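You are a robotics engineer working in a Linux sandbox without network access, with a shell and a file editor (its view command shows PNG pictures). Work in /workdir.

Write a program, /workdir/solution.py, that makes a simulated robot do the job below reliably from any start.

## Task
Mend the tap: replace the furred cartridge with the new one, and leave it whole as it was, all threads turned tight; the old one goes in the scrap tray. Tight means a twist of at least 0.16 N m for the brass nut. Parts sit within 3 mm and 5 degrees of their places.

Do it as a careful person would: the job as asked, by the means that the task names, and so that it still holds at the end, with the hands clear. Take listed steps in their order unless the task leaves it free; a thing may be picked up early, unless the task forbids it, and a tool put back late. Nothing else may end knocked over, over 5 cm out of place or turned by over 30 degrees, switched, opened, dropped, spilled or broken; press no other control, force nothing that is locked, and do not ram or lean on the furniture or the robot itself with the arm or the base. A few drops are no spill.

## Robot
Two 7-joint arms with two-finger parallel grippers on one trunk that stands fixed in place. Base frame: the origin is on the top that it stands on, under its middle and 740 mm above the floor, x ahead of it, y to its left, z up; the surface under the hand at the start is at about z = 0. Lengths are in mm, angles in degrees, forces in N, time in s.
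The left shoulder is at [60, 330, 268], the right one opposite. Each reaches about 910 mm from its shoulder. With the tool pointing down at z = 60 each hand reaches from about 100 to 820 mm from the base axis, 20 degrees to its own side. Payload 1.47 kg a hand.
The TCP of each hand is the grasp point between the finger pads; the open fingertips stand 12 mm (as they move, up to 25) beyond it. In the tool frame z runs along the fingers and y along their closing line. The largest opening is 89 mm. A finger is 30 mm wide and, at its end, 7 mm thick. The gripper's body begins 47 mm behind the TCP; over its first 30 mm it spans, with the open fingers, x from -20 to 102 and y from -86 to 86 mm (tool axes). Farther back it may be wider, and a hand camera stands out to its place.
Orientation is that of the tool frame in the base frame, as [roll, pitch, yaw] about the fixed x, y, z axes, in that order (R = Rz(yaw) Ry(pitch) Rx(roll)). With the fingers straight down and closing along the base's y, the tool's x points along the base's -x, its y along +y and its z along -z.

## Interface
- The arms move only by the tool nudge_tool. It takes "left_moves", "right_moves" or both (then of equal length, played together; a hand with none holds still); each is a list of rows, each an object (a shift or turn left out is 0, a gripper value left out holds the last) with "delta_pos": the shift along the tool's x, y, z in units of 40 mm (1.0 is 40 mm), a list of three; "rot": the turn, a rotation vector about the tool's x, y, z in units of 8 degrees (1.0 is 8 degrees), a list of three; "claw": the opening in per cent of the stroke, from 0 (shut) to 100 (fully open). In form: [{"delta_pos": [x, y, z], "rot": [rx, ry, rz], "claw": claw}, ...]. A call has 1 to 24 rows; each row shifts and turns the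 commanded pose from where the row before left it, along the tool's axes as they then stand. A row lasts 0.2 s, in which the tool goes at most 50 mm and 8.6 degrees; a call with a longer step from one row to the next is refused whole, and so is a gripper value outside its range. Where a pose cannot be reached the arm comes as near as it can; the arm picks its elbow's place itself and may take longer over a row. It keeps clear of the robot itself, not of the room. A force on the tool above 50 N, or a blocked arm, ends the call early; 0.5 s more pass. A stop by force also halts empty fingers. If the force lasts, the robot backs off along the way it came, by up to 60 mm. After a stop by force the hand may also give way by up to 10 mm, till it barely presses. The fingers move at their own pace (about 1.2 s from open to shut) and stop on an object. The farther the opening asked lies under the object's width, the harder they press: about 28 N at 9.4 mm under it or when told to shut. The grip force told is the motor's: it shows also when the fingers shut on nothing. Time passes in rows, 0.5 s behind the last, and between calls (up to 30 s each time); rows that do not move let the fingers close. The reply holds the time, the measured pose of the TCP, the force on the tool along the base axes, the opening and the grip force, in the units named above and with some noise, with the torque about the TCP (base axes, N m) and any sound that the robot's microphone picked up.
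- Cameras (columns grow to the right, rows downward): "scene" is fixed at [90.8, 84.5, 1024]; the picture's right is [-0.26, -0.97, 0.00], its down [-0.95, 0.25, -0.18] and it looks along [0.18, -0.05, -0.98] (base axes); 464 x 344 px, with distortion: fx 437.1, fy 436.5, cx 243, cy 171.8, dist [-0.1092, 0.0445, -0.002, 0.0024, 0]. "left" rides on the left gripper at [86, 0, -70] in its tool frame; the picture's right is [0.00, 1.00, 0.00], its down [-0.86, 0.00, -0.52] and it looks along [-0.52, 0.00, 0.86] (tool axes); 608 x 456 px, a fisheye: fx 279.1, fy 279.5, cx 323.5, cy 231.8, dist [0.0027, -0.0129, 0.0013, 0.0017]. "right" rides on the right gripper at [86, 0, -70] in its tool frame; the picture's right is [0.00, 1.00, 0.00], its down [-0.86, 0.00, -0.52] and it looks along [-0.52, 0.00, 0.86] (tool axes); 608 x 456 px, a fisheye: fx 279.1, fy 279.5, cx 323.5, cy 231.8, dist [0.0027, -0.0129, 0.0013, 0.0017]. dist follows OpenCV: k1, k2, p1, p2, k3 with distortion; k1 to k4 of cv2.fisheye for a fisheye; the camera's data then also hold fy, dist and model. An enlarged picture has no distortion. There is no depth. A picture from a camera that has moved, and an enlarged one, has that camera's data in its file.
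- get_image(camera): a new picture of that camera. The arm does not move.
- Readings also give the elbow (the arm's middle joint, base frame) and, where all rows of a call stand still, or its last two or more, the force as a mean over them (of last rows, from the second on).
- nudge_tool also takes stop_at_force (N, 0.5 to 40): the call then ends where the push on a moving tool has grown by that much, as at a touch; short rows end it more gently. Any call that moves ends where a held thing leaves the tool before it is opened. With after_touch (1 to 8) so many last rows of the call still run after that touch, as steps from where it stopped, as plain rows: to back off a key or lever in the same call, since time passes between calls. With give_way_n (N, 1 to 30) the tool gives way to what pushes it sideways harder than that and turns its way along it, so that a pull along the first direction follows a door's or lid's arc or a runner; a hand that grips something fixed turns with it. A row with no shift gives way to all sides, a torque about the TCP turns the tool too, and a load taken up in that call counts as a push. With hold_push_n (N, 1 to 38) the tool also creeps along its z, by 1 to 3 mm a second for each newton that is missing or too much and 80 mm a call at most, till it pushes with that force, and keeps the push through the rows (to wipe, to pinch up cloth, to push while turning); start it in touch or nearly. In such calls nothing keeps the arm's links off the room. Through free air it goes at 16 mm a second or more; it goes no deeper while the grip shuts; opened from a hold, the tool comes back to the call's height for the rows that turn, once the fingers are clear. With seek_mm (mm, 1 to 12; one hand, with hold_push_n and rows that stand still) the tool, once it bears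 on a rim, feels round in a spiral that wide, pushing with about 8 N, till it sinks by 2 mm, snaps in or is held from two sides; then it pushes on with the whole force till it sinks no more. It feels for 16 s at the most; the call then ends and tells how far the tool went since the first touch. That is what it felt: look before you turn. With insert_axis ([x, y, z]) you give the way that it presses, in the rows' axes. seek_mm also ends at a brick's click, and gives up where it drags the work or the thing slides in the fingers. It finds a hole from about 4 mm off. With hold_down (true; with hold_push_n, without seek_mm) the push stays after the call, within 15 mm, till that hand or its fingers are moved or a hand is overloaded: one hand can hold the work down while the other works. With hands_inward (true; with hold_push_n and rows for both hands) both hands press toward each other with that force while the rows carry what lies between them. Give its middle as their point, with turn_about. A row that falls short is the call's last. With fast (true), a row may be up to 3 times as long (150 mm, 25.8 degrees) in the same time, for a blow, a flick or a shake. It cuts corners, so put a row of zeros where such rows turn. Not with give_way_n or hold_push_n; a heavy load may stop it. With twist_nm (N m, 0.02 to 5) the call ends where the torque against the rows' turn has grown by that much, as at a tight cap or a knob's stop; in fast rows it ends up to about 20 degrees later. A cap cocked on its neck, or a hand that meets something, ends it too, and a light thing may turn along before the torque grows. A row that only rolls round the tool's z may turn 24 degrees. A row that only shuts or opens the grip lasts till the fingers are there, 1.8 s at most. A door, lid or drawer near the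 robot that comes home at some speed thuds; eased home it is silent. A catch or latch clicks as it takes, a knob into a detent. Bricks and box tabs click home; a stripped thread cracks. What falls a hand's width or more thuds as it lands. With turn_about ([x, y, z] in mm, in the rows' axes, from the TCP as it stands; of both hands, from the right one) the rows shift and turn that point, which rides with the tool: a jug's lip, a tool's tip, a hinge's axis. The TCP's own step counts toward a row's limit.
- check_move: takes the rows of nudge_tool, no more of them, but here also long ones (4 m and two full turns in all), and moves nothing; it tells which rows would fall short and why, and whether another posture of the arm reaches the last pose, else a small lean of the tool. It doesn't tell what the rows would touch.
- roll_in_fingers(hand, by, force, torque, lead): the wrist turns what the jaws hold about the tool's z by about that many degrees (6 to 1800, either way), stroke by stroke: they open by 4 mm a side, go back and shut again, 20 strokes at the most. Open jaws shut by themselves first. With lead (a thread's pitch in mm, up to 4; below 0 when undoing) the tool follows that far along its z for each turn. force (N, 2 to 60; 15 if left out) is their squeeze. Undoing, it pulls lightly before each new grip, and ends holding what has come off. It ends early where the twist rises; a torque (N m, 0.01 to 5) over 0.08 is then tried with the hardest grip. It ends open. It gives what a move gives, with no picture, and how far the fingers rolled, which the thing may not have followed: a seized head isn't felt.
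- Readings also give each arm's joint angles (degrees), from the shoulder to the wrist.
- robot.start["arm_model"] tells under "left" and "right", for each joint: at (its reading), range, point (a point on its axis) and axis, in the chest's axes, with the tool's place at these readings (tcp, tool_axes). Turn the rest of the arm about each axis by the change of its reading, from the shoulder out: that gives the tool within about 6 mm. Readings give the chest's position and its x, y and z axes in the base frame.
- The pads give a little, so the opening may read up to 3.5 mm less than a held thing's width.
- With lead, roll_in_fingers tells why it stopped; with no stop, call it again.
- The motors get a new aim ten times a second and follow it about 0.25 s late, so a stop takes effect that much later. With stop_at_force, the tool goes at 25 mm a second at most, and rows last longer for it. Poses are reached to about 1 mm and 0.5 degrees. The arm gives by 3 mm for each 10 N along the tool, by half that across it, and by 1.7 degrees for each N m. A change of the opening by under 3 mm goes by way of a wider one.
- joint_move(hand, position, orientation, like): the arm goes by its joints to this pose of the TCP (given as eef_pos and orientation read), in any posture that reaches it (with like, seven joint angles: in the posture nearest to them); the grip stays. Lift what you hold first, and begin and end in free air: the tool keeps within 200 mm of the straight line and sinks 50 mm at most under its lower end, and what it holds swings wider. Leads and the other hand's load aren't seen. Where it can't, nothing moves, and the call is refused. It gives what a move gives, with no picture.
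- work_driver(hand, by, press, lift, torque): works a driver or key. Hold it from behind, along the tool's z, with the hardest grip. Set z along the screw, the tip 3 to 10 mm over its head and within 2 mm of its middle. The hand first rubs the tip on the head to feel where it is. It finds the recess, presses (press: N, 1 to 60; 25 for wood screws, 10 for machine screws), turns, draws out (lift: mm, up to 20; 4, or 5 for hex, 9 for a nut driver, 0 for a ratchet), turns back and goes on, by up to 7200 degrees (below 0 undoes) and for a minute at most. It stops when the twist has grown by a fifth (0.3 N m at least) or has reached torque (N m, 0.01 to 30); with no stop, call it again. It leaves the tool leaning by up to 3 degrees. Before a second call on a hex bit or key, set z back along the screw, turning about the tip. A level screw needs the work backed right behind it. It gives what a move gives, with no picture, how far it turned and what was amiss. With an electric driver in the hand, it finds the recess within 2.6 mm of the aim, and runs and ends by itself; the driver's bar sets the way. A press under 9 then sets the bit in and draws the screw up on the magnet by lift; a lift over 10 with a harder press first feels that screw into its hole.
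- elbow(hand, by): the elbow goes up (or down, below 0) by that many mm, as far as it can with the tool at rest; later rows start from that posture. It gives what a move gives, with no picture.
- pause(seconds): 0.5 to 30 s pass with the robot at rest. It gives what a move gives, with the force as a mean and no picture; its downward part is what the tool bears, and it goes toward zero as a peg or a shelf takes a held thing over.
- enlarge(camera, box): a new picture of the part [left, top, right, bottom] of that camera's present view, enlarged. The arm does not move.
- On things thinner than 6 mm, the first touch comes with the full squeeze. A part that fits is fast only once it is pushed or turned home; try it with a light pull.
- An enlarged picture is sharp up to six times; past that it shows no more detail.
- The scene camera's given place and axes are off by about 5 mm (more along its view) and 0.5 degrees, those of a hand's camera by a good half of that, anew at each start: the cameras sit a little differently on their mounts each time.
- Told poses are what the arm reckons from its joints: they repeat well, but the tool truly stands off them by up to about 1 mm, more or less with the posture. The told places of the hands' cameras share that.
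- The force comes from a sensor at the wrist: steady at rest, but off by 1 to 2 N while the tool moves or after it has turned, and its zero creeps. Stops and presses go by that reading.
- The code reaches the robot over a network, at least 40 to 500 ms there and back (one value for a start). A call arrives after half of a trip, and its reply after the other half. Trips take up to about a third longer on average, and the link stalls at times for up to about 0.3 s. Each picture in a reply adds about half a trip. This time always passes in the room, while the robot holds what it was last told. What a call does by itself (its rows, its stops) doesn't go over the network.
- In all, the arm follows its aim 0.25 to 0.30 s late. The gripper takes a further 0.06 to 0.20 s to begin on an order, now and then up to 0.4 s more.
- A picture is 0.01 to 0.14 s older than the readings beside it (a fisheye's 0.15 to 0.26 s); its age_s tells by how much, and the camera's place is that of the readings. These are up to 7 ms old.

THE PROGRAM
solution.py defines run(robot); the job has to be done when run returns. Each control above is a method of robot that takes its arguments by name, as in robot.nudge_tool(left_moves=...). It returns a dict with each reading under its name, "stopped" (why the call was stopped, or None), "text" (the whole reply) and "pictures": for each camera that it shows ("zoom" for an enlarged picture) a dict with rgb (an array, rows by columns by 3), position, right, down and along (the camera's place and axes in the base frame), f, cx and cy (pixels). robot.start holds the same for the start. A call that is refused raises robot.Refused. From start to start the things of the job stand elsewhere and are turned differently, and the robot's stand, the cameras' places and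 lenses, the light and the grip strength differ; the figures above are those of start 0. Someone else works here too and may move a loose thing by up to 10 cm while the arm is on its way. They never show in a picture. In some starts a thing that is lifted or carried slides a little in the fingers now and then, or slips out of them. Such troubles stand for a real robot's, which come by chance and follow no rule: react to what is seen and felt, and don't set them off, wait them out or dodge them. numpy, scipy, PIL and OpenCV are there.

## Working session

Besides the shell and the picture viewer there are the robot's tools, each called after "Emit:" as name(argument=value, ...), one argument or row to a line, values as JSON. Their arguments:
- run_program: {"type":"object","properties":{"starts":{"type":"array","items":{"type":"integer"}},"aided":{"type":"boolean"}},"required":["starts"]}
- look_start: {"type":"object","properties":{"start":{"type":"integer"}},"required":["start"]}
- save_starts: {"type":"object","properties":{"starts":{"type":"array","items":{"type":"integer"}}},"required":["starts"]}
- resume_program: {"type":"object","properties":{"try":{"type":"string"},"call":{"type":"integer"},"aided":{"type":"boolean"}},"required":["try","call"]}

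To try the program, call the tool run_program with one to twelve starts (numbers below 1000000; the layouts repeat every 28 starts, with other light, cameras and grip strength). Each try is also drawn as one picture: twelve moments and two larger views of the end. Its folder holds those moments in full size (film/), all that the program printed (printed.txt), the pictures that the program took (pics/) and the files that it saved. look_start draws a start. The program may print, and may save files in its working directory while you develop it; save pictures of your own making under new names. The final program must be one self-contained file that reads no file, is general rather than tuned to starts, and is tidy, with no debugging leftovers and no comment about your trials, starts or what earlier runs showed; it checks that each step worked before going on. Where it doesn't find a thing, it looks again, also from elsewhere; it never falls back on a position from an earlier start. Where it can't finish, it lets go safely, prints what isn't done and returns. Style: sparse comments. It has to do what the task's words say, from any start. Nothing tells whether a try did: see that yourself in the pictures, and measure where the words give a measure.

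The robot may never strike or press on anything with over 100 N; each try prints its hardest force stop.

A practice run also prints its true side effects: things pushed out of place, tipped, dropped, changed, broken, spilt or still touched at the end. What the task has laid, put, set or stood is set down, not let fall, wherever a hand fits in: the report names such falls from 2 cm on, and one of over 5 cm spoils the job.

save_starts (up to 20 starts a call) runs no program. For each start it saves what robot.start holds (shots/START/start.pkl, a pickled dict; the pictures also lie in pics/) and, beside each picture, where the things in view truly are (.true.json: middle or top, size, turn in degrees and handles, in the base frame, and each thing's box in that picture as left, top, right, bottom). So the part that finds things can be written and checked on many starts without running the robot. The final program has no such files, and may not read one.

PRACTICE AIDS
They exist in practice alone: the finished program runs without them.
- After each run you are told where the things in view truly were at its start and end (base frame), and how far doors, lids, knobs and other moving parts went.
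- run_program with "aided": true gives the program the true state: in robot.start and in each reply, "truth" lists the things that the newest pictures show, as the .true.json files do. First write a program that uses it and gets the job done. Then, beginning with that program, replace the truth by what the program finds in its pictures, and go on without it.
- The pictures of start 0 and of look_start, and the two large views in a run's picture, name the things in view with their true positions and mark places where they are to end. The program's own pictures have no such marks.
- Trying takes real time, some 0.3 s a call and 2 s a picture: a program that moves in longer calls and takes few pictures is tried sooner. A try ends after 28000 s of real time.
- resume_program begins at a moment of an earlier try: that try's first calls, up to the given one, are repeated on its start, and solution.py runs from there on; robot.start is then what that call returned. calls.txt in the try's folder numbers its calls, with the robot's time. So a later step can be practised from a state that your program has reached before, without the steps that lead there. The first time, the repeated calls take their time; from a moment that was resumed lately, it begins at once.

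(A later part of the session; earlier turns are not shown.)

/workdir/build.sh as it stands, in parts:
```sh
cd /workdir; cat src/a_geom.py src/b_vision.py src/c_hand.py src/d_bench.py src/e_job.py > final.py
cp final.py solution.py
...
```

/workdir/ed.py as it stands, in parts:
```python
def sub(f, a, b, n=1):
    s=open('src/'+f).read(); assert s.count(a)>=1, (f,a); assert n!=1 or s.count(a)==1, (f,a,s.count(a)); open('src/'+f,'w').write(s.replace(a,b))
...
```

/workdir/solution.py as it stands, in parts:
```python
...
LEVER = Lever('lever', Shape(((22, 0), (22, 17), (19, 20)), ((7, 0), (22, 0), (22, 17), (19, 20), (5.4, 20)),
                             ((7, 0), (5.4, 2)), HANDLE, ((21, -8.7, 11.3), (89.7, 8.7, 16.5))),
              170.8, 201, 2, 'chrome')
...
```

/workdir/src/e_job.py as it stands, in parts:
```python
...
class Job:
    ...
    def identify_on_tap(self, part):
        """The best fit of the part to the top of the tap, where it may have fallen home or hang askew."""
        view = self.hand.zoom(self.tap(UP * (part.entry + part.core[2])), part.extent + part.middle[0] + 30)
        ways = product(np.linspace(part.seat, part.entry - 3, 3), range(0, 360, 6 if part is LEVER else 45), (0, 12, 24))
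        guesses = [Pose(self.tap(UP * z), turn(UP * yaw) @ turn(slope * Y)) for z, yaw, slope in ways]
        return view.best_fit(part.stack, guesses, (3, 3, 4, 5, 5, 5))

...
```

```bash
cd /workdir && python3 - <<'E'
from ed import sub
sub('e_job.py', """        ways = product(np.linspace(part.seat, part.entry - 3, 3), range(0, 360, 6 if part is LEVER else 45), (0, 12, 24))
""", """        yaws = range(0, 360, 6 if part is LEVER else 45)
        ways = product(np.linspace(part.seat, part.entry - 3, 3), yaws, (0, 12, 24))
""")
E
sh build.sh; awk 'length>120' solution.py | wc -l; cp -r src src_044; sed -n 1,420p solution.py
```

```text
1595 solution.py
0
"""Replace the cartridge of a mixer tap, with the right hand and its camera."""
from contextlib import suppress
from dataclasses import dataclass, replace
from functools import cached_property, partial
from itertools import product

import cv2
import numpy as np
from scipy import ndimage
from scipy.optimize import least_squares
from scipy.spatial.distance import cdist
from scipy.spatial.transform import Rotation

X, Y, UP = np.eye(3)
FLAT = X + Y


def turn(vector):
    return Rotation.from_rotvec(np.array(vector, float), degrees=True).as_matrix()


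def turn_of(rot):
    return Rotation.from_matrix(rot).as_rotvec(degrees=True)


def unit(v):
    return v / (np.linalg.norm(v, axis=-1, keepdims=True) + 1e-12)


def wrap(angle):
    return (angle + 180) % 360 - 180


def heading(v):
    return float(np.degrees(np.arctan2(v[1], v[0])))


def toward(yaw):
    return np.array([np.cos(np.radians(yaw)), np.sin(np.radians(yaw)), 0])


def down(yaw):
    """Fingers straight down, with the hand camera on the side that yaw names."""
    return turn(UP * yaw) @ np.diag([1., -1, -1])


@dataclass(frozen=True, eq=False)
class Pose:
    pos: np.ndarray
    rot: np.ndarray

    def __call__(self, points):
        return np.asarray(points, float) @ self.rot.T + self.pos

    def __matmul__(self, other):
        return Pose(self(other.pos), self.rot @ other.rot)

    def inverse(self):
        return Pose(-self.pos @ self.rot, self.rot.T)

    def shifted(self, by):
        return Pose(self.pos + by, self.rot)

    def at(self, height):
        return Pose(self.pos * FLAT + UP * height, self.rot)

    def near(self, other, mm, degrees):
        return np.linalg.norm(self.pos - other.pos) < mm and np.linalg.norm(turn_of(self.rot.T @ other.rot)) < degrees

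    @property
    def yaw(self):
        return heading(self.rot[:, 0])

    @property
    def lean(self):
        return float(np.degrees(np.arccos(np.clip(self.rot[2, 2], -1, 1))))

    def turned(self, by, point):
        """Turned by that rotation vector about a point of its own."""
        rot = turn(by) @ self.rot
        return Pose(self(point) - rot @ point, rot)


def upright(pos, yaw=0.):
    return Pose(np.array(pos, float), turn(UP * yaw))


def pitched(angle):
    """A turn of the tool about the closing line of its pads."""
    return Pose(12 * UP, turn(angle * Y)) @ upright(-12 * UP)


@dataclass(frozen=True, eq=False)
class Shape:
    """A turned body: its outer profile, sharp rims and bore as (radius, height), in mm."""
    profile: tuple
    rims: tuple
    bore: tuple = ((-1, 0),)
    lines: tuple = ()
    bar: tuple = ((0, 0, 0), (0, 0, 0))

    @property
    def radius(self):
        return max(r for r, _ in self.profile)

    @property
    def height(self):
        return self.profile[-1][1]

    def hides(self, points):
        r, z = np.hypot(points[..., 0], points[..., 1]), points[..., 2]
        inner, outer = (np.interp(z, *np.array(wall).T[::-1]) for wall in (self.bore, self.profile))
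        solid = (r > inner + .15) & (r < outer - .15) & (z > .1) & (z < self.height - .1)
        return solid | ((points > self.bar[0]) & (points < self.bar[1])).all(-1)

    def edges(self, eye):
        points, tangents = [], []
        for r, z in self.rims:
            a = np.linspace(0, 2 * np.pi, int(24 + 1.5 * r), endpoint=False)
            points.append(np.c_[r * np.cos(a), r * np.sin(a), np.full_like(a, z)])
            tangents.append(np.c_[-np.sin(a), np.cos(a), 0 * a])
        lines = list(self.lines)
        for (r, z0), (r1, z1) in zip(self.profile, self.profile[1:]):
            if r == r1 and z1 - z0 > 6 and np.hypot(*eye[:2]) > 1.2 * r:
                for sign in (-1, 1):
                    side = r * toward(heading(eye) + sign * np.degrees(np.arccos(r / np.hypot(*eye[:2]))))
                    lines.append((side + UP * (z0 + 1), side + UP * (z1 - 1)))
        for a, b in np.array(lines, float).reshape(-1, 2, 3):
            n = int(np.linalg.norm(b - a) / 3.5) + 2
            points.append(np.linspace(a, b, n))
            tangents.append(np.tile(unit(b - a), (n, 1)))
        return np.vstack(points), np.vstack(tangents)


def visible_edges(stack, eye):
    """Edge points and tangents of (shape, height) pairs on one axis, seen from eye."""
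    found = [(shape.edges(eye - UP * z), z) for shape, z in stack]
    points = np.vstack([p + UP * z for (p, _), z in found])
    tangents = np.vstack([t for (_, t), _ in found])
    rays = points[:, None] + unit(eye - points)[:, None] * np.geomspace(.6, 110, 28)[:, None]
    hidden = np.any([shape.hides(rays - UP * z).any(1) for shape, z in stack], 0)
    return points[~hidden], tangents[~hidden]


@dataclass(frozen=True, eq=False)
class Fit:
    pose: Pose
    match: float


def best(fits):
    return max(fits, key=lambda fit: fit.match)


class Sight:
    """The fitting of shapes to the edges in one picture, or in several at once."""

    def __init__(self, views):
        self.views = views

    @property
    def slack(self):
        return min(len(self.views), 2)

    def scan(self, stack, pose, reach, step):
        """Best of the shifts on a grid; reach gives three half-widths as vectors."""
        steps = [np.linspace(-1, 1, 2 * int(np.ceil(np.linalg.norm(r) / step)) + 1) for r in reach]
        shifts = np.stack(np.meshgrid(*steps), -1).reshape(-1, 3) @ np.array(reach)
        scores = np.mean([view.shift_scores(stack, pose, shifts, step) for view in self.views], 0)
        return Fit(pose.shifted(shifts[scores.argmax()]), float(scores.max()))

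    def score(self, stack, pose):
        return Fit(pose, float(np.mean([view.match(stack, pose, self.slack) for view in self.views])))

    def refine(self, stack, pose, play, frame=np.eye(3), reach=1.5):
        """Least-squares fit; play gives the likely shifts (mm) and turns (degrees) in frame."""
        play, total = np.array(play, float), np.zeros(6)
        pivot = UP * (stack[-1][1] + stack[-1][0].height / 2)
        scale = self.views[0].pixels_per_mm(pose(pivot))

        def moved(pose, by):
            rot = turn(frame @ by[3:]) @ pose.rot
            return Pose(pose(pivot) + frame @ by[:3] - rot @ pivot, rot)

        for window in self.slack * np.geomspace(max(reach * scale, 2.5), 2, 6):
            nudged = [moved(pose, .01 * e) for e in np.eye(6)]
            misfits = [view.misfit(stack, pose, nudged, window) for view in self.views]
            gaps, worth, slopes = map(np.concatenate, zip(*misfits))
            slopes, step = slopes * 100 * play, np.zeros(6)
            for _ in range(5):
                weights = worth / (1 + ((gaps - slopes @ step) / (.3 * window)) ** 2) ** 2 / (.5 * window) ** 2
                weighted = slopes.T * weights
                step = np.linalg.solve(weighted @ slopes + np.eye(6), weighted @ gaps - total)
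            total += step
            pose = moved(pose, step * play)
        return self.score(stack, pose)

    def fit(self, stack, pose, play, frame=np.eye(3)):
        """Scan twice the play round pose, then refine."""
        reach = 2 * np.array(play[:3], float)
        step = max(reach.max() / 10, .7)
        while True:
            pose = self.scan(stack, pose, (frame * reach).T, step).pose
            if step < 1:
                return self.refine(stack, pose, play, frame)
            reach, step = np.minimum(reach, 2.5 * step), max(step / 2, .7)

    def best_fit(self, stack, guesses, play):
        """Scan round every guess, in depth only with several pictures, and fit from the most promising."""
        reach, step = 2 * np.diag([*play[:2], play[2] * (len(self.views) > 1)]), self.slack * max(play[0] / 4, 1.5)
        scans = sorted((self.scan(stack, pose, reach, step) for pose in guesses), key=lambda fit: -fit.match)
        close = np.minimum(play, [3, 3, 4, 5, 5, 5])
        return best(self.fit(stack, scan.pose, close) for scan in scans[:3 * self.slack + len(scans) // 150])

    def jiggle(self, part, poses, shift=8):
        """Fit a part that may be tipped a little from the poses, any way."""
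        tipped = [pose.turned(by, part.middle) for pose in poses for by in product((-12, -6, 0, 6, 12), repeat=3)]
        return self.best_fit(part.stack, tipped, (shift, shift, 5, 4, 4, 4))

    def measure(self, part, pose, play, frame=np.eye(3)):
        """Fit a part; one with a handle is also swung about its axis."""
        fit = self.fit(part.stack, pose, play, frame)
        if part.shape.lines:
            yaws = np.r_[-12:12:.5, 12:348:3] if fit.match < .45 else np.r_[-6:6:.4]
            fit = best(self.score(part.stack, fit.pose @ upright(0 * X, yaw)) for yaw in yaws)
            fit = self.refine(part.stack, fit.pose, np.minimum(play, 2), frame, reach=1)
        return fit


class View(Sight):
    """One picture and its camera."""
    BINS = 12

    def __init__(self, picture, mount_error):
        self.data, self.rgb = picture, np.asarray(picture['rgb'])
        self.told = Pose(np.array(picture['position'], float),
                         np.array([picture['right'], picture['down'], picture['along']], float).T)
        self.remount(mount_error)
        self.focal = np.array([picture['f'], picture.get('fy') or picture['f']])
        self.centre = np.array([picture['cx'], picture['cy']])
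        self.fisheye = picture.get('model') == 'fisheye'
        self.spread_maps = {}

    @property
    def views(self):
        return [self]

    def remount(self, error):
        self.camera = self.told @ Pose(np.array(error[:3]), turn(error[3:]))

    def lens_angle(self, t):
        k = self.data['dist']
        return t * (1 + t ** 2 * (k[0] + t ** 2 * (k[1] + t ** 2 * (k[2] + t ** 2 * k[3]))))

    def project(self, points):
        p = (points - self.camera.pos) @ self.camera.rot
        if self.fisheye:
            r = np.hypot(p[..., 0], p[..., 1]) + 1e-9
            scale = self.lens_angle(np.arctan2(r, p[..., 2])) / r
        else:
            scale = 1 / np.maximum(p[..., 2], 1)
        return p[..., :2] * scale[..., None] * self.focal + self.centre

    @staticmethod
    def sample(image, pixels):
        return ndimage.map_coordinates(image, [pixels[..., 1], pixels[..., 0]], order=1)

    def inside(self, pixels, margin=3):
        return ((pixels > margin) & (pixels < np.array(self.rgb.shape[1::-1]) - margin - 1)).all(-1)

    def colours(self, points):
        """Log red/green, log blue/green, log green and log red at points; NaN outside the picture."""
        logs = np.log(cv2.GaussianBlur(self.rgb.astype(np.float32), (0, 0), .8) + 8)
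        pixels = self.project(points)
        red, green, blue = (self.sample(logs[..., k], pixels) for k in range(3))
        return np.where(self.inside(pixels)[..., None], np.stack([red - green, blue - green, green, red], -1), np.nan)

    @cached_property
    def tensor(self):
        image = np.sqrt(self.rgb.astype(np.float32) / 255)
        grey = image.mean(2, keepdims=True)
        image = cv2.GaussianBlur(grey + 1.7 * (image - grey), (0, 0), .7 if self.fisheye else 1.2)
        gx, gy = (cv2.Sobel(image, cv2.CV_32F, dx, 1 - dx, scale=1 / 8) for dx in (1, 0))
        return [(a * b).mean(2) for a, b in ((gx, gx), (gx, gy), (gy, gy))]

    @staticmethod
    def strength(xx, xy, yy, nx, ny):
        across = xx * nx * nx + 2 * xy * nx * ny + yy * ny * ny
        return np.sqrt(np.maximum(across - 5 * (xx + yy - across), 0))

    @cached_property
    def direction_maps(self):
        maps = []
        for a in np.arange(self.BINS) * np.pi / self.BINS:
            s = self.strength(*self.tensor, float(np.cos(a)), float(np.sin(a)))
            maps.append(np.rint(255 * s * s / (s * s + .012 ** 2)).astype(np.uint8))
        return maps

    def spread(self, reach):
        if reach not in self.spread_maps:
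            kernel = cv2.getStructuringElement(cv2.MORPH_ELLIPSE, (2 * reach + 1,) * 2)
            self.spread_maps[reach] = np.array([np.pad(cv2.dilate(m, kernel), 1) for m in self.direction_maps])
        return self.spread_maps[reach]

    def outline(self, stack, pose):
        points, tangents = visible_edges(stack, pose.inverse()(self.camera.pos))
        pixels = self.project(pose(points))
        along = unit(self.project(pose(points + .1 * tangents)) - pixels)
        return points, pixels, np.c_[-along[:, 1], along[:, 0]]

    def pixels_per_mm(self, point):
        return np.linalg.norm(self.project(point + self.camera.rot[:, 0]) - self.project(point))

    @staticmethod
    def shares(pixels, scale):
        """Weights under which edges that crowd together in the picture count as one."""
        weights = 1 / np.exp(-cdist(pixels, pixels, 'sqeuclidean') / (2.5 * scale) ** 2).sum(1)
        return weights / weights.sum()

    def shift_scores(self, stack, pose, shifts, step):
        points, pixels, normals = self.outline(stack, pose)
        scale = self.pixels_per_mm(pose(points.mean(0)))
        keep = np.searchsorted(np.cumsum(self.shares(pixels, scale)), (np.arange(120) + .5) / 120)
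        bins = np.rint(np.arctan2(normals[keep, 1], normals[keep, 0]) * self.BINS / np.pi).astype(int) % self.BINS
        points = pose(points[keep])
        maps = self.spread(int(np.clip(round(.45 * step * scale), 0, 10)))
        scores = []
        for chunk in np.array_split(shifts, len(shifts) // 1000 + 1):
            pixels = np.rint(self.project(points + chunk[:, None])).astype(int) + 1
            u, v = np.clip(pixels[..., 0], 0, maps.shape[2] - 1), np.clip(pixels[..., 1], 0, maps.shape[1] - 1)
            scores.append(maps[bins, v, u].mean(1) / 255)
        return np.concatenate(scores)

    def nearest_edges(self, pixels, normals, reach):
        offsets = np.arange(-reach - 1, reach + 1.1, .5)
        probes = pixels[:, None] + normals[:, None] * offsets[:, None]
        s = self.strength(*(self.sample(t, probes) for t in self.tensor), normals[:, :1], normals[:, 1:])
        a, b, c = s[:, :-2], s[:, 1:-1], s[:, 2:]
        worth = (b >= a) * (b > c) * b * b / (b * b + .008 ** 2) * self.inside(pixels)[:, None]
        rows, best = np.arange(len(s)), (worth * np.exp(-(offsets[1:-1] / reach) ** 2)).argmax(1)
        a, b, c = a[rows, best], b[rows, best], c[rows, best]
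        return offsets[best + 1] + .25 * (a - c) / np.minimum(a - 2 * b + c, -1e-9), worth[rows, best]

    def misfit(self, stack, pose, nudged, window):
        """Gaps from the outline to the nearest edges, their worth, and how the outline moves to each nudged pose."""
        points, pixels, normals = self.outline(stack, pose)
        moves = np.array([((self.project(other(points)) - pixels) * normals).sum(1) for other in nudged]).T
        return *self.nearest_edges(pixels, normals, window), moves

    def match(self, stack, pose, slack):
        points, pixels, normals = self.outline(stack, pose)
        gaps, worth = self.nearest_edges(pixels, normals, 2 * slack)
        scale = self.pixels_per_mm(pose(points.mean(0)))
        return self.shares(pixels, scale) @ (worth * np.exp(-(gaps / slack / max(1., .2 * scale)) ** 2))


def overhang(opening):
    """How far the fingertips stand beyond the TCP."""
    return float(np.interp(opening, [0, 10, 24, 35, 44, 54, 70, 89], [24.6, 25.3, 25.3, 24.9, 23.8, 22.4, 18.8, 12.2]))


@dataclass(frozen=True, eq=False)
class Part:
    name: str
    shape: Shape
    seat: float  # height of its foot on the tap
    entry: float  # height of its foot where the fit becomes close
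    hold: float  # fingertips above its foot
    tint: str

    @property
    def stack(self):
        return [(self.shape, 0)]

    @property
    def width(self):
        return 2 * self.shape.radius

    @property
    def opening(self):
        return self.width + 16

    @property
    def middle(self):
        return np.array([max(self.shape.bar[1][0] - self.shape.radius, 0), 0, self.shape.height]) / 2

    @property
    def core(self):
        """The middle of its thick body."""
        return UP * min(self.middle[2], 22)

    @property
    def extent(self):
        return float(np.hypot(self.shape.radius + self.middle[0], self.middle[2]))

    @cached_property
    def corners(self):
        rings = [r * toward(a) + UP * z for r, z in self.shape.profile for a in range(0, 360, 45)]
        return np.array([*rings, *product(*zip(*self.shape.bar))])

    @property
    def squat(self):
        return self.shape.height < self.width

    @property
    def grip(self):
        """The tool's pose in the part's frame, when it is held from above."""
        return Pose(UP * (self.hold + overhang(self.width)), down(0))

    def span(self, pose, tool):
        """Its width along the closing line of the fingers."""
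        return self.shape.height if abs(tool.rot[:, 1] @ pose.rot[:, 2]) > .7 else self.width

    def top(self, pose):
        return pose(self.corners)[:, 2].max()

    def flipped(self, pose):
        return pose @ Pose(UP * self.shape.height, turn(180 * X))

    def quarters(self, pose):
```

```bash
cd /workdir && ls runs/035_start199 runs/038_start14; sed -n 420,1010p solution.py
```

```text
runs/035_start199:
calls.txt
film
film.png
pics
printed.txt
solution.py

runs/038_start14:
calls.txt
film
film.png
pics
printed.txt
solution.py
    def quarters(self, pose):
        """0 when upright, odd on its side, 2 upside down."""
        return round(pose.lean / 90)

    def attitude(self, quarters, slope=0):
        return turn((90 * quarters + slope) * Y)

    def rest(self, quarters, slope=0):
        """Its pose on a level surface, with its middle over the origin."""
        pose = Pose(0 * X, self.attitude(quarters, slope))
        return pose.shifted(-pose(self.middle) * FLAT - UP * pose(self.corners)[:, 2].min())

    def rests(self, sloping):
        """The poses in which it may come to lie, on the level or else propped on something."""
        if sloping:
            slopes = (22, 45, 68, 112, *(135, 158) * self.squat)
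            ways = product([self.rest(0, slope) for slope in slopes], range(0, 360, 12))
        else:
            ways = [(self.rest(0), 0), (self.rest(2 * self.squat), 0), *product([self.rest(1)], range(0, 360, 8))]
        return [upright(0 * X, yaw) @ rest for rest, yaw in ways]

    def lookalikes(self, pose):
        """The turns in which it may lie, if one picture shows it in that pose."""
        return [rest.rot for rest in self.rests(False) + self.rests(True)]

    def levelled(self, pose, yaw):
        """The level pose nearest to pose; yaw serves where the part shows no direction."""
        quarters = self.quarters(pose)
        rot = turn(UP * (heading(pose.rot[:, 2]) if quarters == 1 else yaw)) @ self.attitude(quarters)
        return Pose(pose(self.core) - rot @ self.core, rot)

    def slant(self, pose):
        """The rotation vector from the level pose to pose."""
        axis = np.cross(self.levelled(pose, 0).rot[:, 2], pose.rot[:, 2])
        return unit(axis) * np.degrees(np.arcsin(np.linalg.norm(axis)))

    def slopes(self, pose):
        return np.linalg.norm(self.slant(pose)) > 7

    def tilt(self, pose):
        """The motion from the level pose to pose, unless that is slight."""
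        return upright(0 * X).turned(self.slant(pose) * self.slopes(pose), pose(self.core))

    def grips(self, pose, yaws):
        """Tool poses that grip it in the level pose, each with how awkward it is."""
        if self.quarters(pose) != 1:
            foot = pose(self.middle) - UP * self.middle[2]
            return [(upright(foot, yaw) @ self.grip, abs(wrap(yaw - yaws[0])) / 20) for yaw in yaws]
        along, radius = heading(pose.rot[:, 2]), self.shape.radius
        across = pose(self.core) + UP * (overhang(self.width) - min(radius - 2.5, 14))
        by_ends = pose(self.middle) + UP * (overhang(self.shape.height) + radius - 20)
        grips = [(Pose(across, down(along + yaw)), yaw / 20) for yaw in (0, 180)]
        return grips + [(Pose(by_ends, down(along + yaw)), 35) for yaw in (90, -90) if self.squat]


class Cartridge(Part):
    """Lying down, it can also be taken by its stem."""

    def span(self, pose, tool):
        pads = pose.inverse()(tool(list(product((-15, 15), [0], (-10, 25)))))
        return 10 if pads[:, 2].min() > 54 else self.width

    def grips(self, pose, yaws):
        grips = super().grips(pose, yaws)
        return grips + [(tool.shifted(56 * pose.rot[:, 2]), cost + 70) for tool, cost in grips if self.quarters(pose)]


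class Lever(Part):
    """A hub with a handle along x; it lies on its side, or upside down, when rolled about that."""

    def by_handle(self, pose, tool):
        return pose.inverse()(tool(15 * UP))[0] > 30

    def span(self, pose, tool):
        return 18 if self.by_handle(pose, tool) else super().span(pose, tool)

    def quarters(self, pose):
        return round(np.degrees(np.arctan2(pose.rot[2, 1], pose.rot[2, 2])) / 90) % 4

    def attitude(self, quarters, slope=0):
        return turn(slope * Y) @ turn(90 * quarters * X)

    def rests(self, sloping):
        propped = [*product(range(4), (-45, -30, -15, 10, 27)), *product((.4, 1.6, 2.4, 3.6), [0])]
        rests = [self.rest(*way) for way in (propped if sloping else ((0, 0), (2, 0)))]
        return [upright(0 * X, yaw) @ rest for rest in rests for yaw in range(0, 360, 8)]

    def lookalikes(self, pose):
        ways = product((-6, 0, 6), np.arange(0, 4, .25), range(-50, 35, 10))
        return [turn(UP * (pose.yaw + yaw)) @ self.attitude(quarters, slope) for yaw, quarters, slope in ways]

    def levelled(self, pose, yaw):
        rot = turn(UP * pose.yaw) @ self.attitude(self.quarters(pose))
        return Pose(pose(self.core) - rot @ self.core, rot)

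    def slant(self, pose):
        return turn_of(pose.rot @ self.levelled(pose, 0).rot.T)

    def grips(self, pose, yaws):
        quarters, hub = self.quarters(pose), pose(self.core)
        if quarters % 2:
            tool = Pose(hub + UP * overhang(20), down(pose.yaw + 180))
            return [(tool.shifted(-10 * UP), 0), (tool.shifted(12 * UP), 30)]
        holds = [(hub + UP * (self.grip.pos[2] - 10), 0)]
        holds += [(pose(self.core + x * X) + UP * (overhang(18) - 7), x) for x in (50, 60, 72)]
        return [(Pose(tcp, down(pose.yaw + 90 * quarters + yaw)), cost + yaw / 5)
                for tcp, cost in holds for yaw in (0, 180)]


CARTRIDGE = Shape(((16.3, 0), (17.5, 1.2), (17.5, 38.7), (16.4, 40), (12, 40.01), (12, 52.4), (10.5, 54), (5, 54.01),
                   (5, 82.8), (3.8, 84)),
                  ((17.5, 1.2), (17.5, 9.8), (17.5, 38.7), (12, 40), (12, 52.4), (5, 54), (5, 82.8), (3.8, 84)))
HANDLE = (*(((24, side * y, z), (88, side * y, z))
            for y, z in ((7.8, 16.8), (9, 15.6), (9, 12.2), (7.8, 11)) for side in (-1, 1)),
          *(((90, -7, z), (90, 7, z)) for z in (12.2, 15.6)))
OLD = Cartridge('furred cartridge', CARTRIDGE, 117, 135, 23, 'brown')
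NEW = replace(OLD, name='new cartridge', tint='blue')
NUT = Part('nut', Shape(((23.75, 0), (23.75, 32), (22.75, 33)),
                        ((21.1, 1), (22, 0), (23.75, 0), (23.75, 32), (22.75, 33), (12.6, 33)),
                        ((22, 0), (21.1, 1), (21.1, 25), (12.6, 29.5))), 127.4, 141, 13, 'yellow')
SHROUD = Part('shroud', Shape(((27, 0), (27, 39), (25, 43), (20, 46)),
                              ((24.3, 1), (25.5, 0), (27, 0), (27, 39), (25, 43), (20, 46), (12.8, 46)),
                              ((25.5, 0), (24.3, 1), (24.3, 36), (12.8, 42))), 123, 160, 20, 'chrome')
LEVER = Lever('lever', Shape(((22, 0), (22, 17), (19, 20)), ((7, 0), (22, 0), (22, 17), (19, 20), (5.4, 20)),
                             ((7, 0), (5.4, 2)), HANDLE, ((21, -8.7, 11.3), (89.7, 8.7, 16.5))),
              170.8, 201, 2, 'chrome')
CAP = Part('cap', Shape(((12, 0), (12, 12), (10, 14)), ((5.2, 1.4), (6.6, 0), (12, 0), (12, 12), (10, 14)),
                        ((6.6, 0), (5.2, 1.4), (5.2, 11), (-1, 11.1))), 191, 201, 2.5, 'red')
NECK = (Shape(((27, 0), (27, 63), (20.2, 63.01), (20.2, 75)), ((27, 63), (17.9, 73.8), (19.1, 75), (20.2, 75)),
              ((17.9, 0),)), 60)
STEM = (Shape(((5, 0), (5, 8.8), (3.8, 10)), ((5, 8.8), (3.8, 10))), 191)
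HEAD = [(replace(part.shape, lines=()), part.seat) for part in (SHROUD, LEVER, CAP)]
PLATE_TOP, BOARD_TOP, TRAY_FLOOR = 45.5, 8., 4.
PLATE_EDGES = tuple(line for s in (-1, 1)
                    for line in (((-67, 70 * s, 0), (67, 70 * s, 0)), ((75 * s, -62, 0), (75 * s, 62, 0))))
PLATE = (Shape(((27, 0), (27.1, 120)), (), lines=PLATE_EDGES), PLATE_TOP)


def stack_of(parts):
    return [(part.shape, part.seat) for part in parts]


class Failed(Exception):
    """A step cannot be finished."""


class Retry(Exception):
    """The part is not where it should be; it has to be found and taken again."""


class Hand:
    """Moves in base coordinates, tracking the commanded pose to which the rows are relative."""

    def __init__(self, robot, side):
        self.robot, self.side = robot, side
        self.loaded = self.snapped = False
        self.mount_error = np.zeros(6)
        self.read(robot.start)
        self.aim, self.trust = self.pose, 1
        self.lens = View(robot.start['pictures'][side], self.mount_error)
        self.mount = self.pose.inverse() @ self.lens.told

    def read(self, reply):
        def value(key):
            return np.array(reply[f'{self.side}_{key}'], float)

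        self.pose = Pose(value('eef_pos'), Rotation.from_euler('xyz', value('orientation'), degrees=True).as_matrix())
        self.force, self.moment = value('contact_force'), value('moment')
        self.width, self.joints = float(value('width')), value('joint angles')
        self.wrist = self.joints[6]
        self.snapped |= 'snap' in reply['text']

    def play(self, rows, **options):
        """Returns whether the rows were stopped early."""
        for i in range(0, len(rows), 24):
            reply = self.robot.nudge_tool(**{f'{self.side}_moves': rows[i:i + 24]}, **options)
            self.read(reply)
            stopped = bool(reply['stopped']) or 'out of reach' in reply['text']
            if stopped:
                self.aim, self.trust = self.pose, 0
                break
        if self.loaded and (self.width < 4 or 'left the' in str(reply['stopped'])):
            self.loaded = False
            raise Retry('it slipped out of the fingers')
        return stopped

    def spin(self, start, goal):
        """The turn from start to goal, the way round that suits the wrist's range."""
        spin = turn_of(start.rot.T @ goal.rot)
        if abs(spin[2]) > 60 and abs(self.wrist + spin[2]) > 180:
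            spin *= 1 - 360 / np.linalg.norm(spin)
        return spin

    def leg(self, goal, step, eased):
        """Rows for the straight way to goal, which becomes the commanded pose."""
        shift, spin = goal.pos - self.aim.pos, self.spin(self.aim, goal)
        count = max(np.linalg.norm(shift) / step, np.linalg.norm(spin) / 8, 1e-6)
        tail = [.4, .15, .04] if eased and count > .3 else []
        body = max(count - sum(tail), 0)
        parts = np.array([body / np.ceil(body) for _ in range(int(np.ceil(body)))] + tail)
        rows, rot = [], self.aim.rot
        for part in parts / parts.sum():
            rows.append({'delta_pos': (rot.T @ shift * part / 40).tolist(), 'rot': (spin * part / 8).tolist()})
            rot = rot @ turn(spin * part)
        self.aim = goal
        return rows

    def move(self, goal, via=(), step=40, opening=None, settle=0, free=True, **options):
        """Returns whether it was stopped; free says that the move ends touching nothing."""
        legs = [self.leg(pose, step, False) for pose in via] + [self.leg(goal, step, step > 6)]
        if opening is not None:
            legs[1 if via else 0][0]['claw'] = min(100, opening / .89)
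        stopped = self.play(sum(legs, []) + [{'delta_pos': [0, 0, 0]}] * settle, **options)
        if free and not stopped:
            self.trust = min(self.trust + 1, 4)
            self.aim = Pose(goal.pos + (self.pose.pos - goal.pos) / self.trust,
                            goal.rot @ turn(turn_of(goal.rot.T @ self.pose.rot) / self.trust))
        return stopped

    def swing(self, goal, posture):
        """Go by the joints, into the posture nearest to the given one."""
        angles = Rotation.from_matrix(goal.rot).as_euler('xyz', degrees=True)
        self.read(self.robot.joint_move(hand=self.side, position=goal.pos.tolist(), orientation=angles.tolist(),
                                        like=[float(angle) for angle in posture]))
        self.aim, self.trust = self.pose, 1

    def rise(self, height, **options):
        return self.move(self.aim.shifted(UP * height), **options)

    def roll(self, angle, rise=0., step=22, **options):
        """Turn about the tool's axis; above 0 is clockwise from above."""
        count = max(1, int(np.ceil(abs(angle) / step)))
        self.aim = self.aim @ Pose(-UP * rise, turn(UP * angle))
        row = {'rot': [0, 0, angle / count / 8], 'delta_pos': [0, 0, -rise / count / 40]}
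        return self.play([row] * count, **options)

    def reaches(self, poses):
        rows = [{'delta_pos': (a.rot.T @ (b.pos - a.pos) / 40).tolist(), 'rot': (turn_of(a.rot.T @ b.rot) / 8).tolist()}
                for a, b in zip([self.aim, *poses], poses)]
        rows[0]['rot'] = (self.spin(self.aim, poses[0]) / 8).tolist()
        return 'fall short' not in self.robot.check_move(**{f'{self.side}_moves': rows})['text']

    def open(self, opening):
        self.loaded = False
        self.play([{'claw': min(100, opening / .89)}])

    def shut(self, width):
        self.play([{'claw': 0}])
        if not width - 4 < self.width < width + 2.5:
            raise Retry('the fingers did not close on it')
        self.loaded = True

    def picture(self):
        return View(self.robot.get_image(camera=self.side)['pictures'][self.side], self.mount_error)

    def zoom(self, point, radius):
        local = (self.pose @ self.mount).inverse()(point)
        size = np.array(self.lens.rgb.shape[1::-1])
        half = np.clip(self.lens.focal[0] * np.arctan(radius / np.linalg.norm(local)), 40, 190)
        middle = np.clip(self.lens.project(self.lens.told(local)), half, size - half)
        box = [int(v) for v in (*(middle - half), *(middle + half))]
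        return View(self.robot.enlarge(camera=self.side, box=box)['pictures']['zoom'], self.mount_error)


@dataclass(frozen=True, eq=False)
class Block:
    """An obstacle: a rounded rectangle that reaches up to top."""
    pose: Pose
    half: tuple
    radius: float
    top: float

    def distance(self, points):
        x, y = (np.abs(points @ axis - self.pose.pos @ axis) - half for axis, half in zip(self.pose.rot.T, self.half))
        return np.sqrt(np.maximum(x, 0) ** 2 + np.maximum(y, 0) ** 2) + np.minimum(np.maximum(x, y), 0) - self.radius


def fingers(opening):
    half = opening / 2
    tips = [(x, s * (half + y), overhang(opening)) for x in range(-15, 16, 6) for y in (0, 5, 10) for s in (-1, 1)]
    links = [(x, s * y, z) for x in (-20, 20) for y, z in ((half + 40, -15), (86, -47)) for s in (-1, 1)]
    return np.array(tips + links)


def hull(opening):
    """Points on the outside of the hand and wrist, in the tool frame."""
    body = [(x, y, -47) for x in range(-25, 106, 26) for y in (-45, -22, 0, 22, 45)]
    wrist = [55 * toward(a) - UP * z for z in (120, 190, 260) for a in range(0, 360, 60)]
    return np.vstack([fingers(opening), body, wrist])


def pinch_alike(tool, other):
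    return np.linalg.norm(tool(15 * UP) - other(15 * UP)) < 16 and abs(tool.rot[:, 1] @ other.rot[:, 1]) > .9


class Bench:
    """A map of the table, seen from above: its colours and where it is bare."""
    CELL = 4.
    CORNER = np.array([0., -600, 0])
    SIZE = (190, 280)
    CLIPPED = np.log(250)

    def __init__(self, views):
        self.views = views
        i, j = np.indices(self.SIZE)
        self.cells = self.CORNER + self.CELL * np.stack([i, j, 0 * i], -1)
        colours = np.array([view.colours(self.cells) for view in views])
        warmth = colours[..., 0] - colours[..., 1]
< truncated lines 324-339 >
...= view.colours(points)
        # Brightly lit wood overflows the red channel and would pass for yellow.
        glare = (colours[..., 3] > self.CLIPPED) & (np.abs(colours[..., 1] - self.wood[1] - .04) < .17)
        colours[glare, 0] = self.wood[0]
        span, chroma = self.wood - self.board, colours[..., :2] - self.board
        warmth = chroma @ span / (span @ span)
        plain = colours[..., 2][(np.abs(warmth - 1) < .25) | (np.abs(warmth) < .15)]
        return warmth, chroma @ unit(span[::-1] * [1, -1]), colours[..., 2] - (np.median(plain) if plain.size else 0)

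    def bare(self, view):
        """Height of the bare table or board in each cell, NaN where the view shows something else."""
        warmth, yellow, _ = self.tones(view, self.cells + UP * BOARD_TOP / 2)
        plain = np.abs(yellow) < .12
        wood, board = np.abs(warmth - 1.02) < .34, np.abs(warmth) < .16
        return np.select([plain & wood, plain & board], [0, BOARD_TOP], np.nan)

    def tinted(self, view, tint, height):
        warmth, yellow, light = self.tones(view, self.cells + UP * height)
        return {'red': yellow < -.25,
                'yellow': (yellow > .12) & (warmth > .8),
                'blue': np.clip(-5 * np.nan_to_num(warmth) - .4, 0, 1),
                'chrome': (np.abs(warmth - .42) < .2) & (light > -.5),
                'brown': (warmth > .65) & (light < -.4)}[tint]

    def distance(self, point):
        return np.linalg.norm((self.cells - point) * FLAT, axis=-1)

    def changed(self, view, height):
        """Where the view differs from the survey's picture from the same place; None without such a picture."""
        for before in self.views:
            if before.told.near(view.told, 6, 2):
                change = view.colours(self.cells + UP * height) - before.colours(self.cells + UP * height)
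                change -= np.nanmedian(change, (0, 1))
                hue, light = np.hypot(change[..., 0], change[..., 1]), np.abs(change[..., 2])
                return ndimage.binary_opening((hue > .15) | (light > .4))
        return None

    def foreign(self, view, height):
        """Where the view shows neither table nor board nor tray."""
        warmth, yellow, light = self.tones(view, self.cells + UP * height)
        return (np.abs(warmth - .45) < .25) | (yellow < -.15) | ((light < -.6) & (warmth > .2) & (yellow < .12))

    def spots(self, marks, odds=1.):
        """Places where the marks are densest, the likeliest first."""
        density = ndimage.gaussian_filter(1. * marks, 12 / self.CELL)
        peaks = (density == ndimage.maximum_filter(density, 11)) & (density > .02)
        return self.cells[peaks][np.argsort(-(density * odds)[peaks])]

    def tray(self, view):
        """Pose of the yellow patch that has the tray's size, long side along x."""
        patches = ndimage.binary_fill_holes(ndimage.binary_closing(self.tinted(view, 'yellow', 30), iterations=2))
        labels, count = ndimage.label(ndimage.binary_opening(patches, iterations=2))
        for label in range(1, count + 1):
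            (x, y), sides, angle = cv2.minAreaRect(self.cells[labels == label][:, :2].astype(np.float32))
            if np.abs(np.sort(sides) - [84, 128]).max() < 18:
                return upright([x, y, self.support([x, y, 0], 50)], angle if sides[0] > sides[1] else angle + 90)
        return None

    def support(self, point, radius):
        """Height of what a thing of that radius would stand on at point."""
        near = self.level[self.distance(point) < radius + 30]
        return BOARD_TOP if (near == BOARD_TOP).sum() > (near == 0).sum() else 0.

    def flat_room(self):
        """Distance from each cell to the edge of the table, the board or a thing."""
        flats = [ndimage.median_filter(self.level == z, 3) for z in (0, BOARD_TOP)]
        return self.CELL * sum(map(ndimage.distance_transform_edt, flats))

    def far_edge(self):
        """The x at which the table ends, a finger's width before the wall."""
        return self.cells[ndimage.binary_opening(self.level == 0, np.ones((1, 40)))][:, 0].max()

    def mark_unknown(self, blocks):
        """Whatever is neither bare nor one of the known blocks counts as tall."""
        known = np.isfinite(self.level) | np.any([block.distance(self.cells) < 30 for block in blocks], 0)
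        self.unknown_room = self.CELL * ndimage.distance_transform_edt(~ndimage.binary_opening(~known, iterations=2))

    def room(self, points, blocks):
        """Least sideways gap between each set of points and anything that stands as high."""
        gaps = np.where(points[..., 2] < 280, self.unknown_room[self.index(points)] + .15 * points[..., 2] - 15, 99)
        for block in blocks:
            low = (points[..., 2] < block.top + 8)
            gaps[low] = np.minimum(gaps[low], block.distance(points[low]))
        return gaps.min(-1)


GOOD = .45  # share of a shape's edges that a picture has to show
SKIM, LOW, HIGH, TOP = 48., 112., 220., 285.  # heights that clear the tray, the loose parts, the tap, and all else
LAYERS = {OLD: 0, NEW: 0, NUT: 1, SHROUD: 2, LEVER: 3, CAP: 4}  # how many parts lie under each on the tap
RUN_IN = 120.  # length of the straight way along the fingers to a grip
YAWS = range(-90, 166, 15)
LOOKOUTS = ((330, 60), (330, -220), (260, -80), (400, -80), (330, 230), (400, -380))
PARKING = np.array([340., -200, 0])  # parts are set down in free places round here
SHOULDER = np.array([60., -330, 0])
STAND = (Block(upright(-20 * X), (45, 0), 45, 120), Block(upright(-35 * X), (35, 0), 25, 400),
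         *(Block(upright([60, y, 0]), (0, 0), 68, 400) for y in (-330, 330)))
ASIDE = Pose(np.array([260., 560, 400]), down(180))
HANDOVER = upright([370, -6, 344], 90)  # of the lever, its handle toward the left hand
HANDOVER_POSTURE = (3, -22, -14, 150, 80, 95)


def stretch(points):
    """Level distance from the right shoulder."""
    return np.linalg.norm((points - SHOULDER) * FLAT, axis=-1)


class Job:
    def __init__(self, robot):
        self.hand, self.spare = Hand(robot, 'right'), Hand(robot, 'left')
        self.on_tap = [OLD, NUT, SHROUD, LEVER, CAP]
        self.where = {}
        self.strays, self.tried, self.blocked = [], [], []
        self.sight_errors = [0.]
        self.bench = self.tap = self.tray = None
        self.part = self.held = self.doubtful = None
        self.tap_lost, self.far_edge = False, np.inf

    # Getting about

    def blocks(self, but=None):
        wall = Block(upright((self.far_edge + 200) * X), (200, 2000), 0, np.inf)
        return [self.plate(), self.spout(), wall, *STAND, *self.tray_walls(), *self.strays, *self.part_blocks(but)]

    def plate(self):
        return Block(self.tap, (75, 70), 2, PLATE_TOP)

    def spout(self):
        return Block(self.tap @ upright(90 * X), (70, 0), 15, 140)

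    def tray_walls(self):
        return [Block(self.tray @ upright(side * middle), half, 4, self.tray.pos[2] + 30)
                for middle, half in ((40 * Y, (62, 0)), (62 * X, (0, 40))) for side in (-1, 1)]

    def part_blocks(self, but):
        blocks = [Block(self.tap, (0, 0), 28, 205)]
        for part, pose in self.where.items():
            if part is but:
                continue
            middle, radius, top = pose(part.middle), part.shape.radius, part.top(pose)
            if part.quarters(pose) == 1 and part is not LEVER:
                blocks.append(Block(upright(middle, heading(pose.rot[:, 2])), (part.middle[2], radius), 0, top))
            else:
                blocks.append(Block(upright(middle, pose.yaw), (part.middle[0], 0), radius, top))
        return blocks

    def over_tap(self, pose):
        return np.linalg.norm((pose.pos - self.tap.pos) * FLAT) < 15

    def above(self, tool, floor=None):
        """The pose, kept off the wall and raised until hand and load clear the floor height, or else what is near."""
        load = [self.held(self.part.corners)] if self.part else []
        points = tool(np.vstack([hull(24), hull(70 if self.part else 89), *load]))
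        back, lowest = X * min(self.far_edge - 25 - points[:, 0].max(), 0), points[:, 2].min()
        if floor is None:
            floors = np.array([SKIM if self.part else LOW, LOW, HIGH])
            room = self.bench.room(points + back + UP * (floors[:, None, None] - lowest), self.blocks(but=self.part))
            floor = min(floors[room > 20], default=TOP)
        return tool.shifted(back + UP * max(floor - lowest, 0))

    def go(self, tool, opening=None):
        """Up, across and down to the pose; a load is carried no higher than the things on the way ask for."""
        hand, start = self.hand, self.hand.aim
        shift, spin = (tool.pos - start.pos) * FLAT, hand.spin(start, tool)
        shares = np.linspace(0, 1, int(max(np.linalg.norm(shift) / 34, np.linalg.norm(spin) / 8)) + 2)
        path = [self.above(Pose(start.pos * FLAT + share * shift, start.rot @ turn(share * spin))) for share in shares]
        floors = ndimage.maximum_filter1d([pose.pos[2] for pose in path], 3)
        slope = 0 if self.part else np.interp(shares, (0, 1), np.maximum(floors[[0, -1]], (start.pos[2], tool.pos[2])))
        *via, end = (pose.at(height) for pose, height in zip(path, np.maximum(floors, slope)))
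        level = end.pos[2] < tool.pos[2] + 3
        stopped = hand.move(tool if level else end, via, opening=opening, settle=2 * level)
        if not level and not stopped:
            stopped = hand.move(tool, step=5, settle=2, stop_at_force=12)
        if stopped or np.linalg.norm(hand.pose.pos - tool.pos) > 12:
            self.blocked.append(tool)
            raise Retry('the hand did not get there') if len(self.blocked) < 4 else Failed('the way is blocked')

    def reaches(self, poses):
        """With the wrist low and close to the shoulder, the forearm would come down on the bench."""
        wrists = np.array([pose(-250 * UP) for pose in poses])
        cramped = ((wrists[:, 2] < 200) & (stretch(wrists) < 275)).any()
        walled = any(pose(hull(70))[:, 0].max() > self.far_edge + 32 for pose in poses)
        blocked = any(pose.near(other, 30, 30) for pose, other in product(poses, self.blocked))
        return not (cramped or walled or blocked) and self.hand.reaches([self.above(poses[0]), *poses])

    def easiest(self, tools, costs, part, floor=0.):
        """Index of the reachable tool pose that best trades room round the hand against cost."""
        spans = [part.span(self.where[part], tool) for tool in tools]
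        hulls = np.array([tool(np.vstack([hull(span), hull(span + 16)])) for tool, span in zip(tools, spans)])
        room = self.bench.room(hulls, self.blocks(but=part))
        sunk = np.maximum(floor - hulls[..., 2].min(1), 0)
        failed = np.array([sum(40 * tool.near(other, 8, 20) + 40 * pinch_alike(tool, other) for other in self.tried)
                           for tool in tools])
        for i in np.argsort(costs + failed + 10 * (np.maximum(5 - room, 0) + sunk) - np.minimum(room, 25)):
            if sunk[i] < 10 and self.reaches([tools[i] @ upright(-RUN_IN * UP), tools[i], self.above(tools[i])]):
                return i
        raise Failed(f'the {part.name} is out of reach')

    def free_places(self, cloud, part):
        """Bare, level places with room round the points of cloud, the handiest first."""
        bench = self.bench
        places = (bench.cells + UP * bench.level[..., None])[::3, ::3][bench.flat_room()[::3, ::3] > part.extent + 10]
        places = places[(stretch(places) > 235) & (stretch(places) < 620) & (places[:, 0] > 140) & (places[:, 0] < 570)]
        blocks, options = self.blocks(but=part), []
        for yaw in (self.tap.yaw, *YAWS[::2]):
            room = bench.room(places[:, None] + upright(0 * X, yaw)(cloud), blocks)
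            cost = np.linalg.norm(places - PARKING, axis=1) + abs(wrap(yaw - self.tap.yaw)) - 12 * np.minimum(room, 32)
            options += [(c, place, yaw) for c, place, r in zip(cost, places, room) if r > 8]
        options = sorted(options, key=lambda option: option[0])[:400]
        return [upright(place, yaw) for _, place, yaw in options[::len(options) // 41 + 1]]

    # Looking

    def lookouts(self, near=None, surveyed_first=False):
        """Wide views of the bench: of the given point, from the two places of the survey, and from others."""
        close = [] if near is None else [near[:2] + [55, 0]]
        surveyed = sorted(LOOKOUTS[:2], key=lambda place: np.linalg.norm(place - close[0]) if close else 0)
        for x, y in (*(surveyed + close if surveyed_first else close + surveyed), *LOOKOUTS[2:]):
            arm = np.array([np.clip(x, 240, 420), max(y, -400), 0]) - SHOULDER
            tool = Pose(SHOULDER + arm * min(1, 550 / np.linalg.norm(arm)) + UP * 400, down(165) @ turn(20 * Y))
            self.hand.move(tool, [self.above(self.hand.aim, HIGH)], opening=None if self.part else 89, settle=1)
            yield self.hand.picture()

    def survey(self):
        self.spare.move(ASIDE)
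        views = []
        for view in self.lookouts():
            views.append(view)
            if len(views) < 2:
                continue
            self.bench = Bench(views)
            self.tray = self.bench.tray(view) or self.bench.tray(views[0])
            if self.tray:
                break
        else:
            raise Failed('the scrap tray was not found')
        self.find_tap(views[0])
        self.calibrate()
        for view in views:
            view.remount(self.hand.mount_error)
        self.bench = Bench(views)
        self.far_edge = self.bench.far_edge()
        self.bench.mark_unknown(self.blocks())
        self.search(NEW, self.tray.pos)
        self.bench.mark_unknown(self.blocks())

    def find_tap(self, first):
        """By its red cap."""
        def red_spots(view):
            return [spot for spot in self.bench.spots(self.bench.tinted(view, 'red', 203)) if spot[0] > 140][:3]

        for view in self.lookouts(next(iter(red_spots(first)), None)):
            for spot in red_spots(view):
                close = self.hand.zoom(spot + UP * 170, 120)
                fit = close.fit(HEAD, upright(spot), (7, 7, 3, 0, 0, 0))
                if fit.match > .35:
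                    turns = [upright(fit.pose.pos, yaw) for yaw in range(0, 360, 4)]
                    fit = close.best_fit([PLATE, *stack_of([SHROUD, LEVER, CAP])], turns, (1, 1, 1, 0, 0, 2))
                    self.place_tap(fit.pose.at(0))
                    return
        raise Failed('the tap was not found')

    def calibrate(self):
        """Find how the camera sits on its mount, by viewing the tap from several sides and heights."""
        sights = []
        for yaw, height in ((160, 400), (160, 265), (40, 265), (-80, 265), (40, 400), (self.tap.yaw, 265)):
            self.hand.move(Pose(self.tap.pos + UP * height, down(yaw)), settle=2)
            view = self.hand.zoom(self.tap(UP * 185), 48)
            fit = view.fit(HEAD, self.tap, (5, 5, 4, 0, 0, 0))
```

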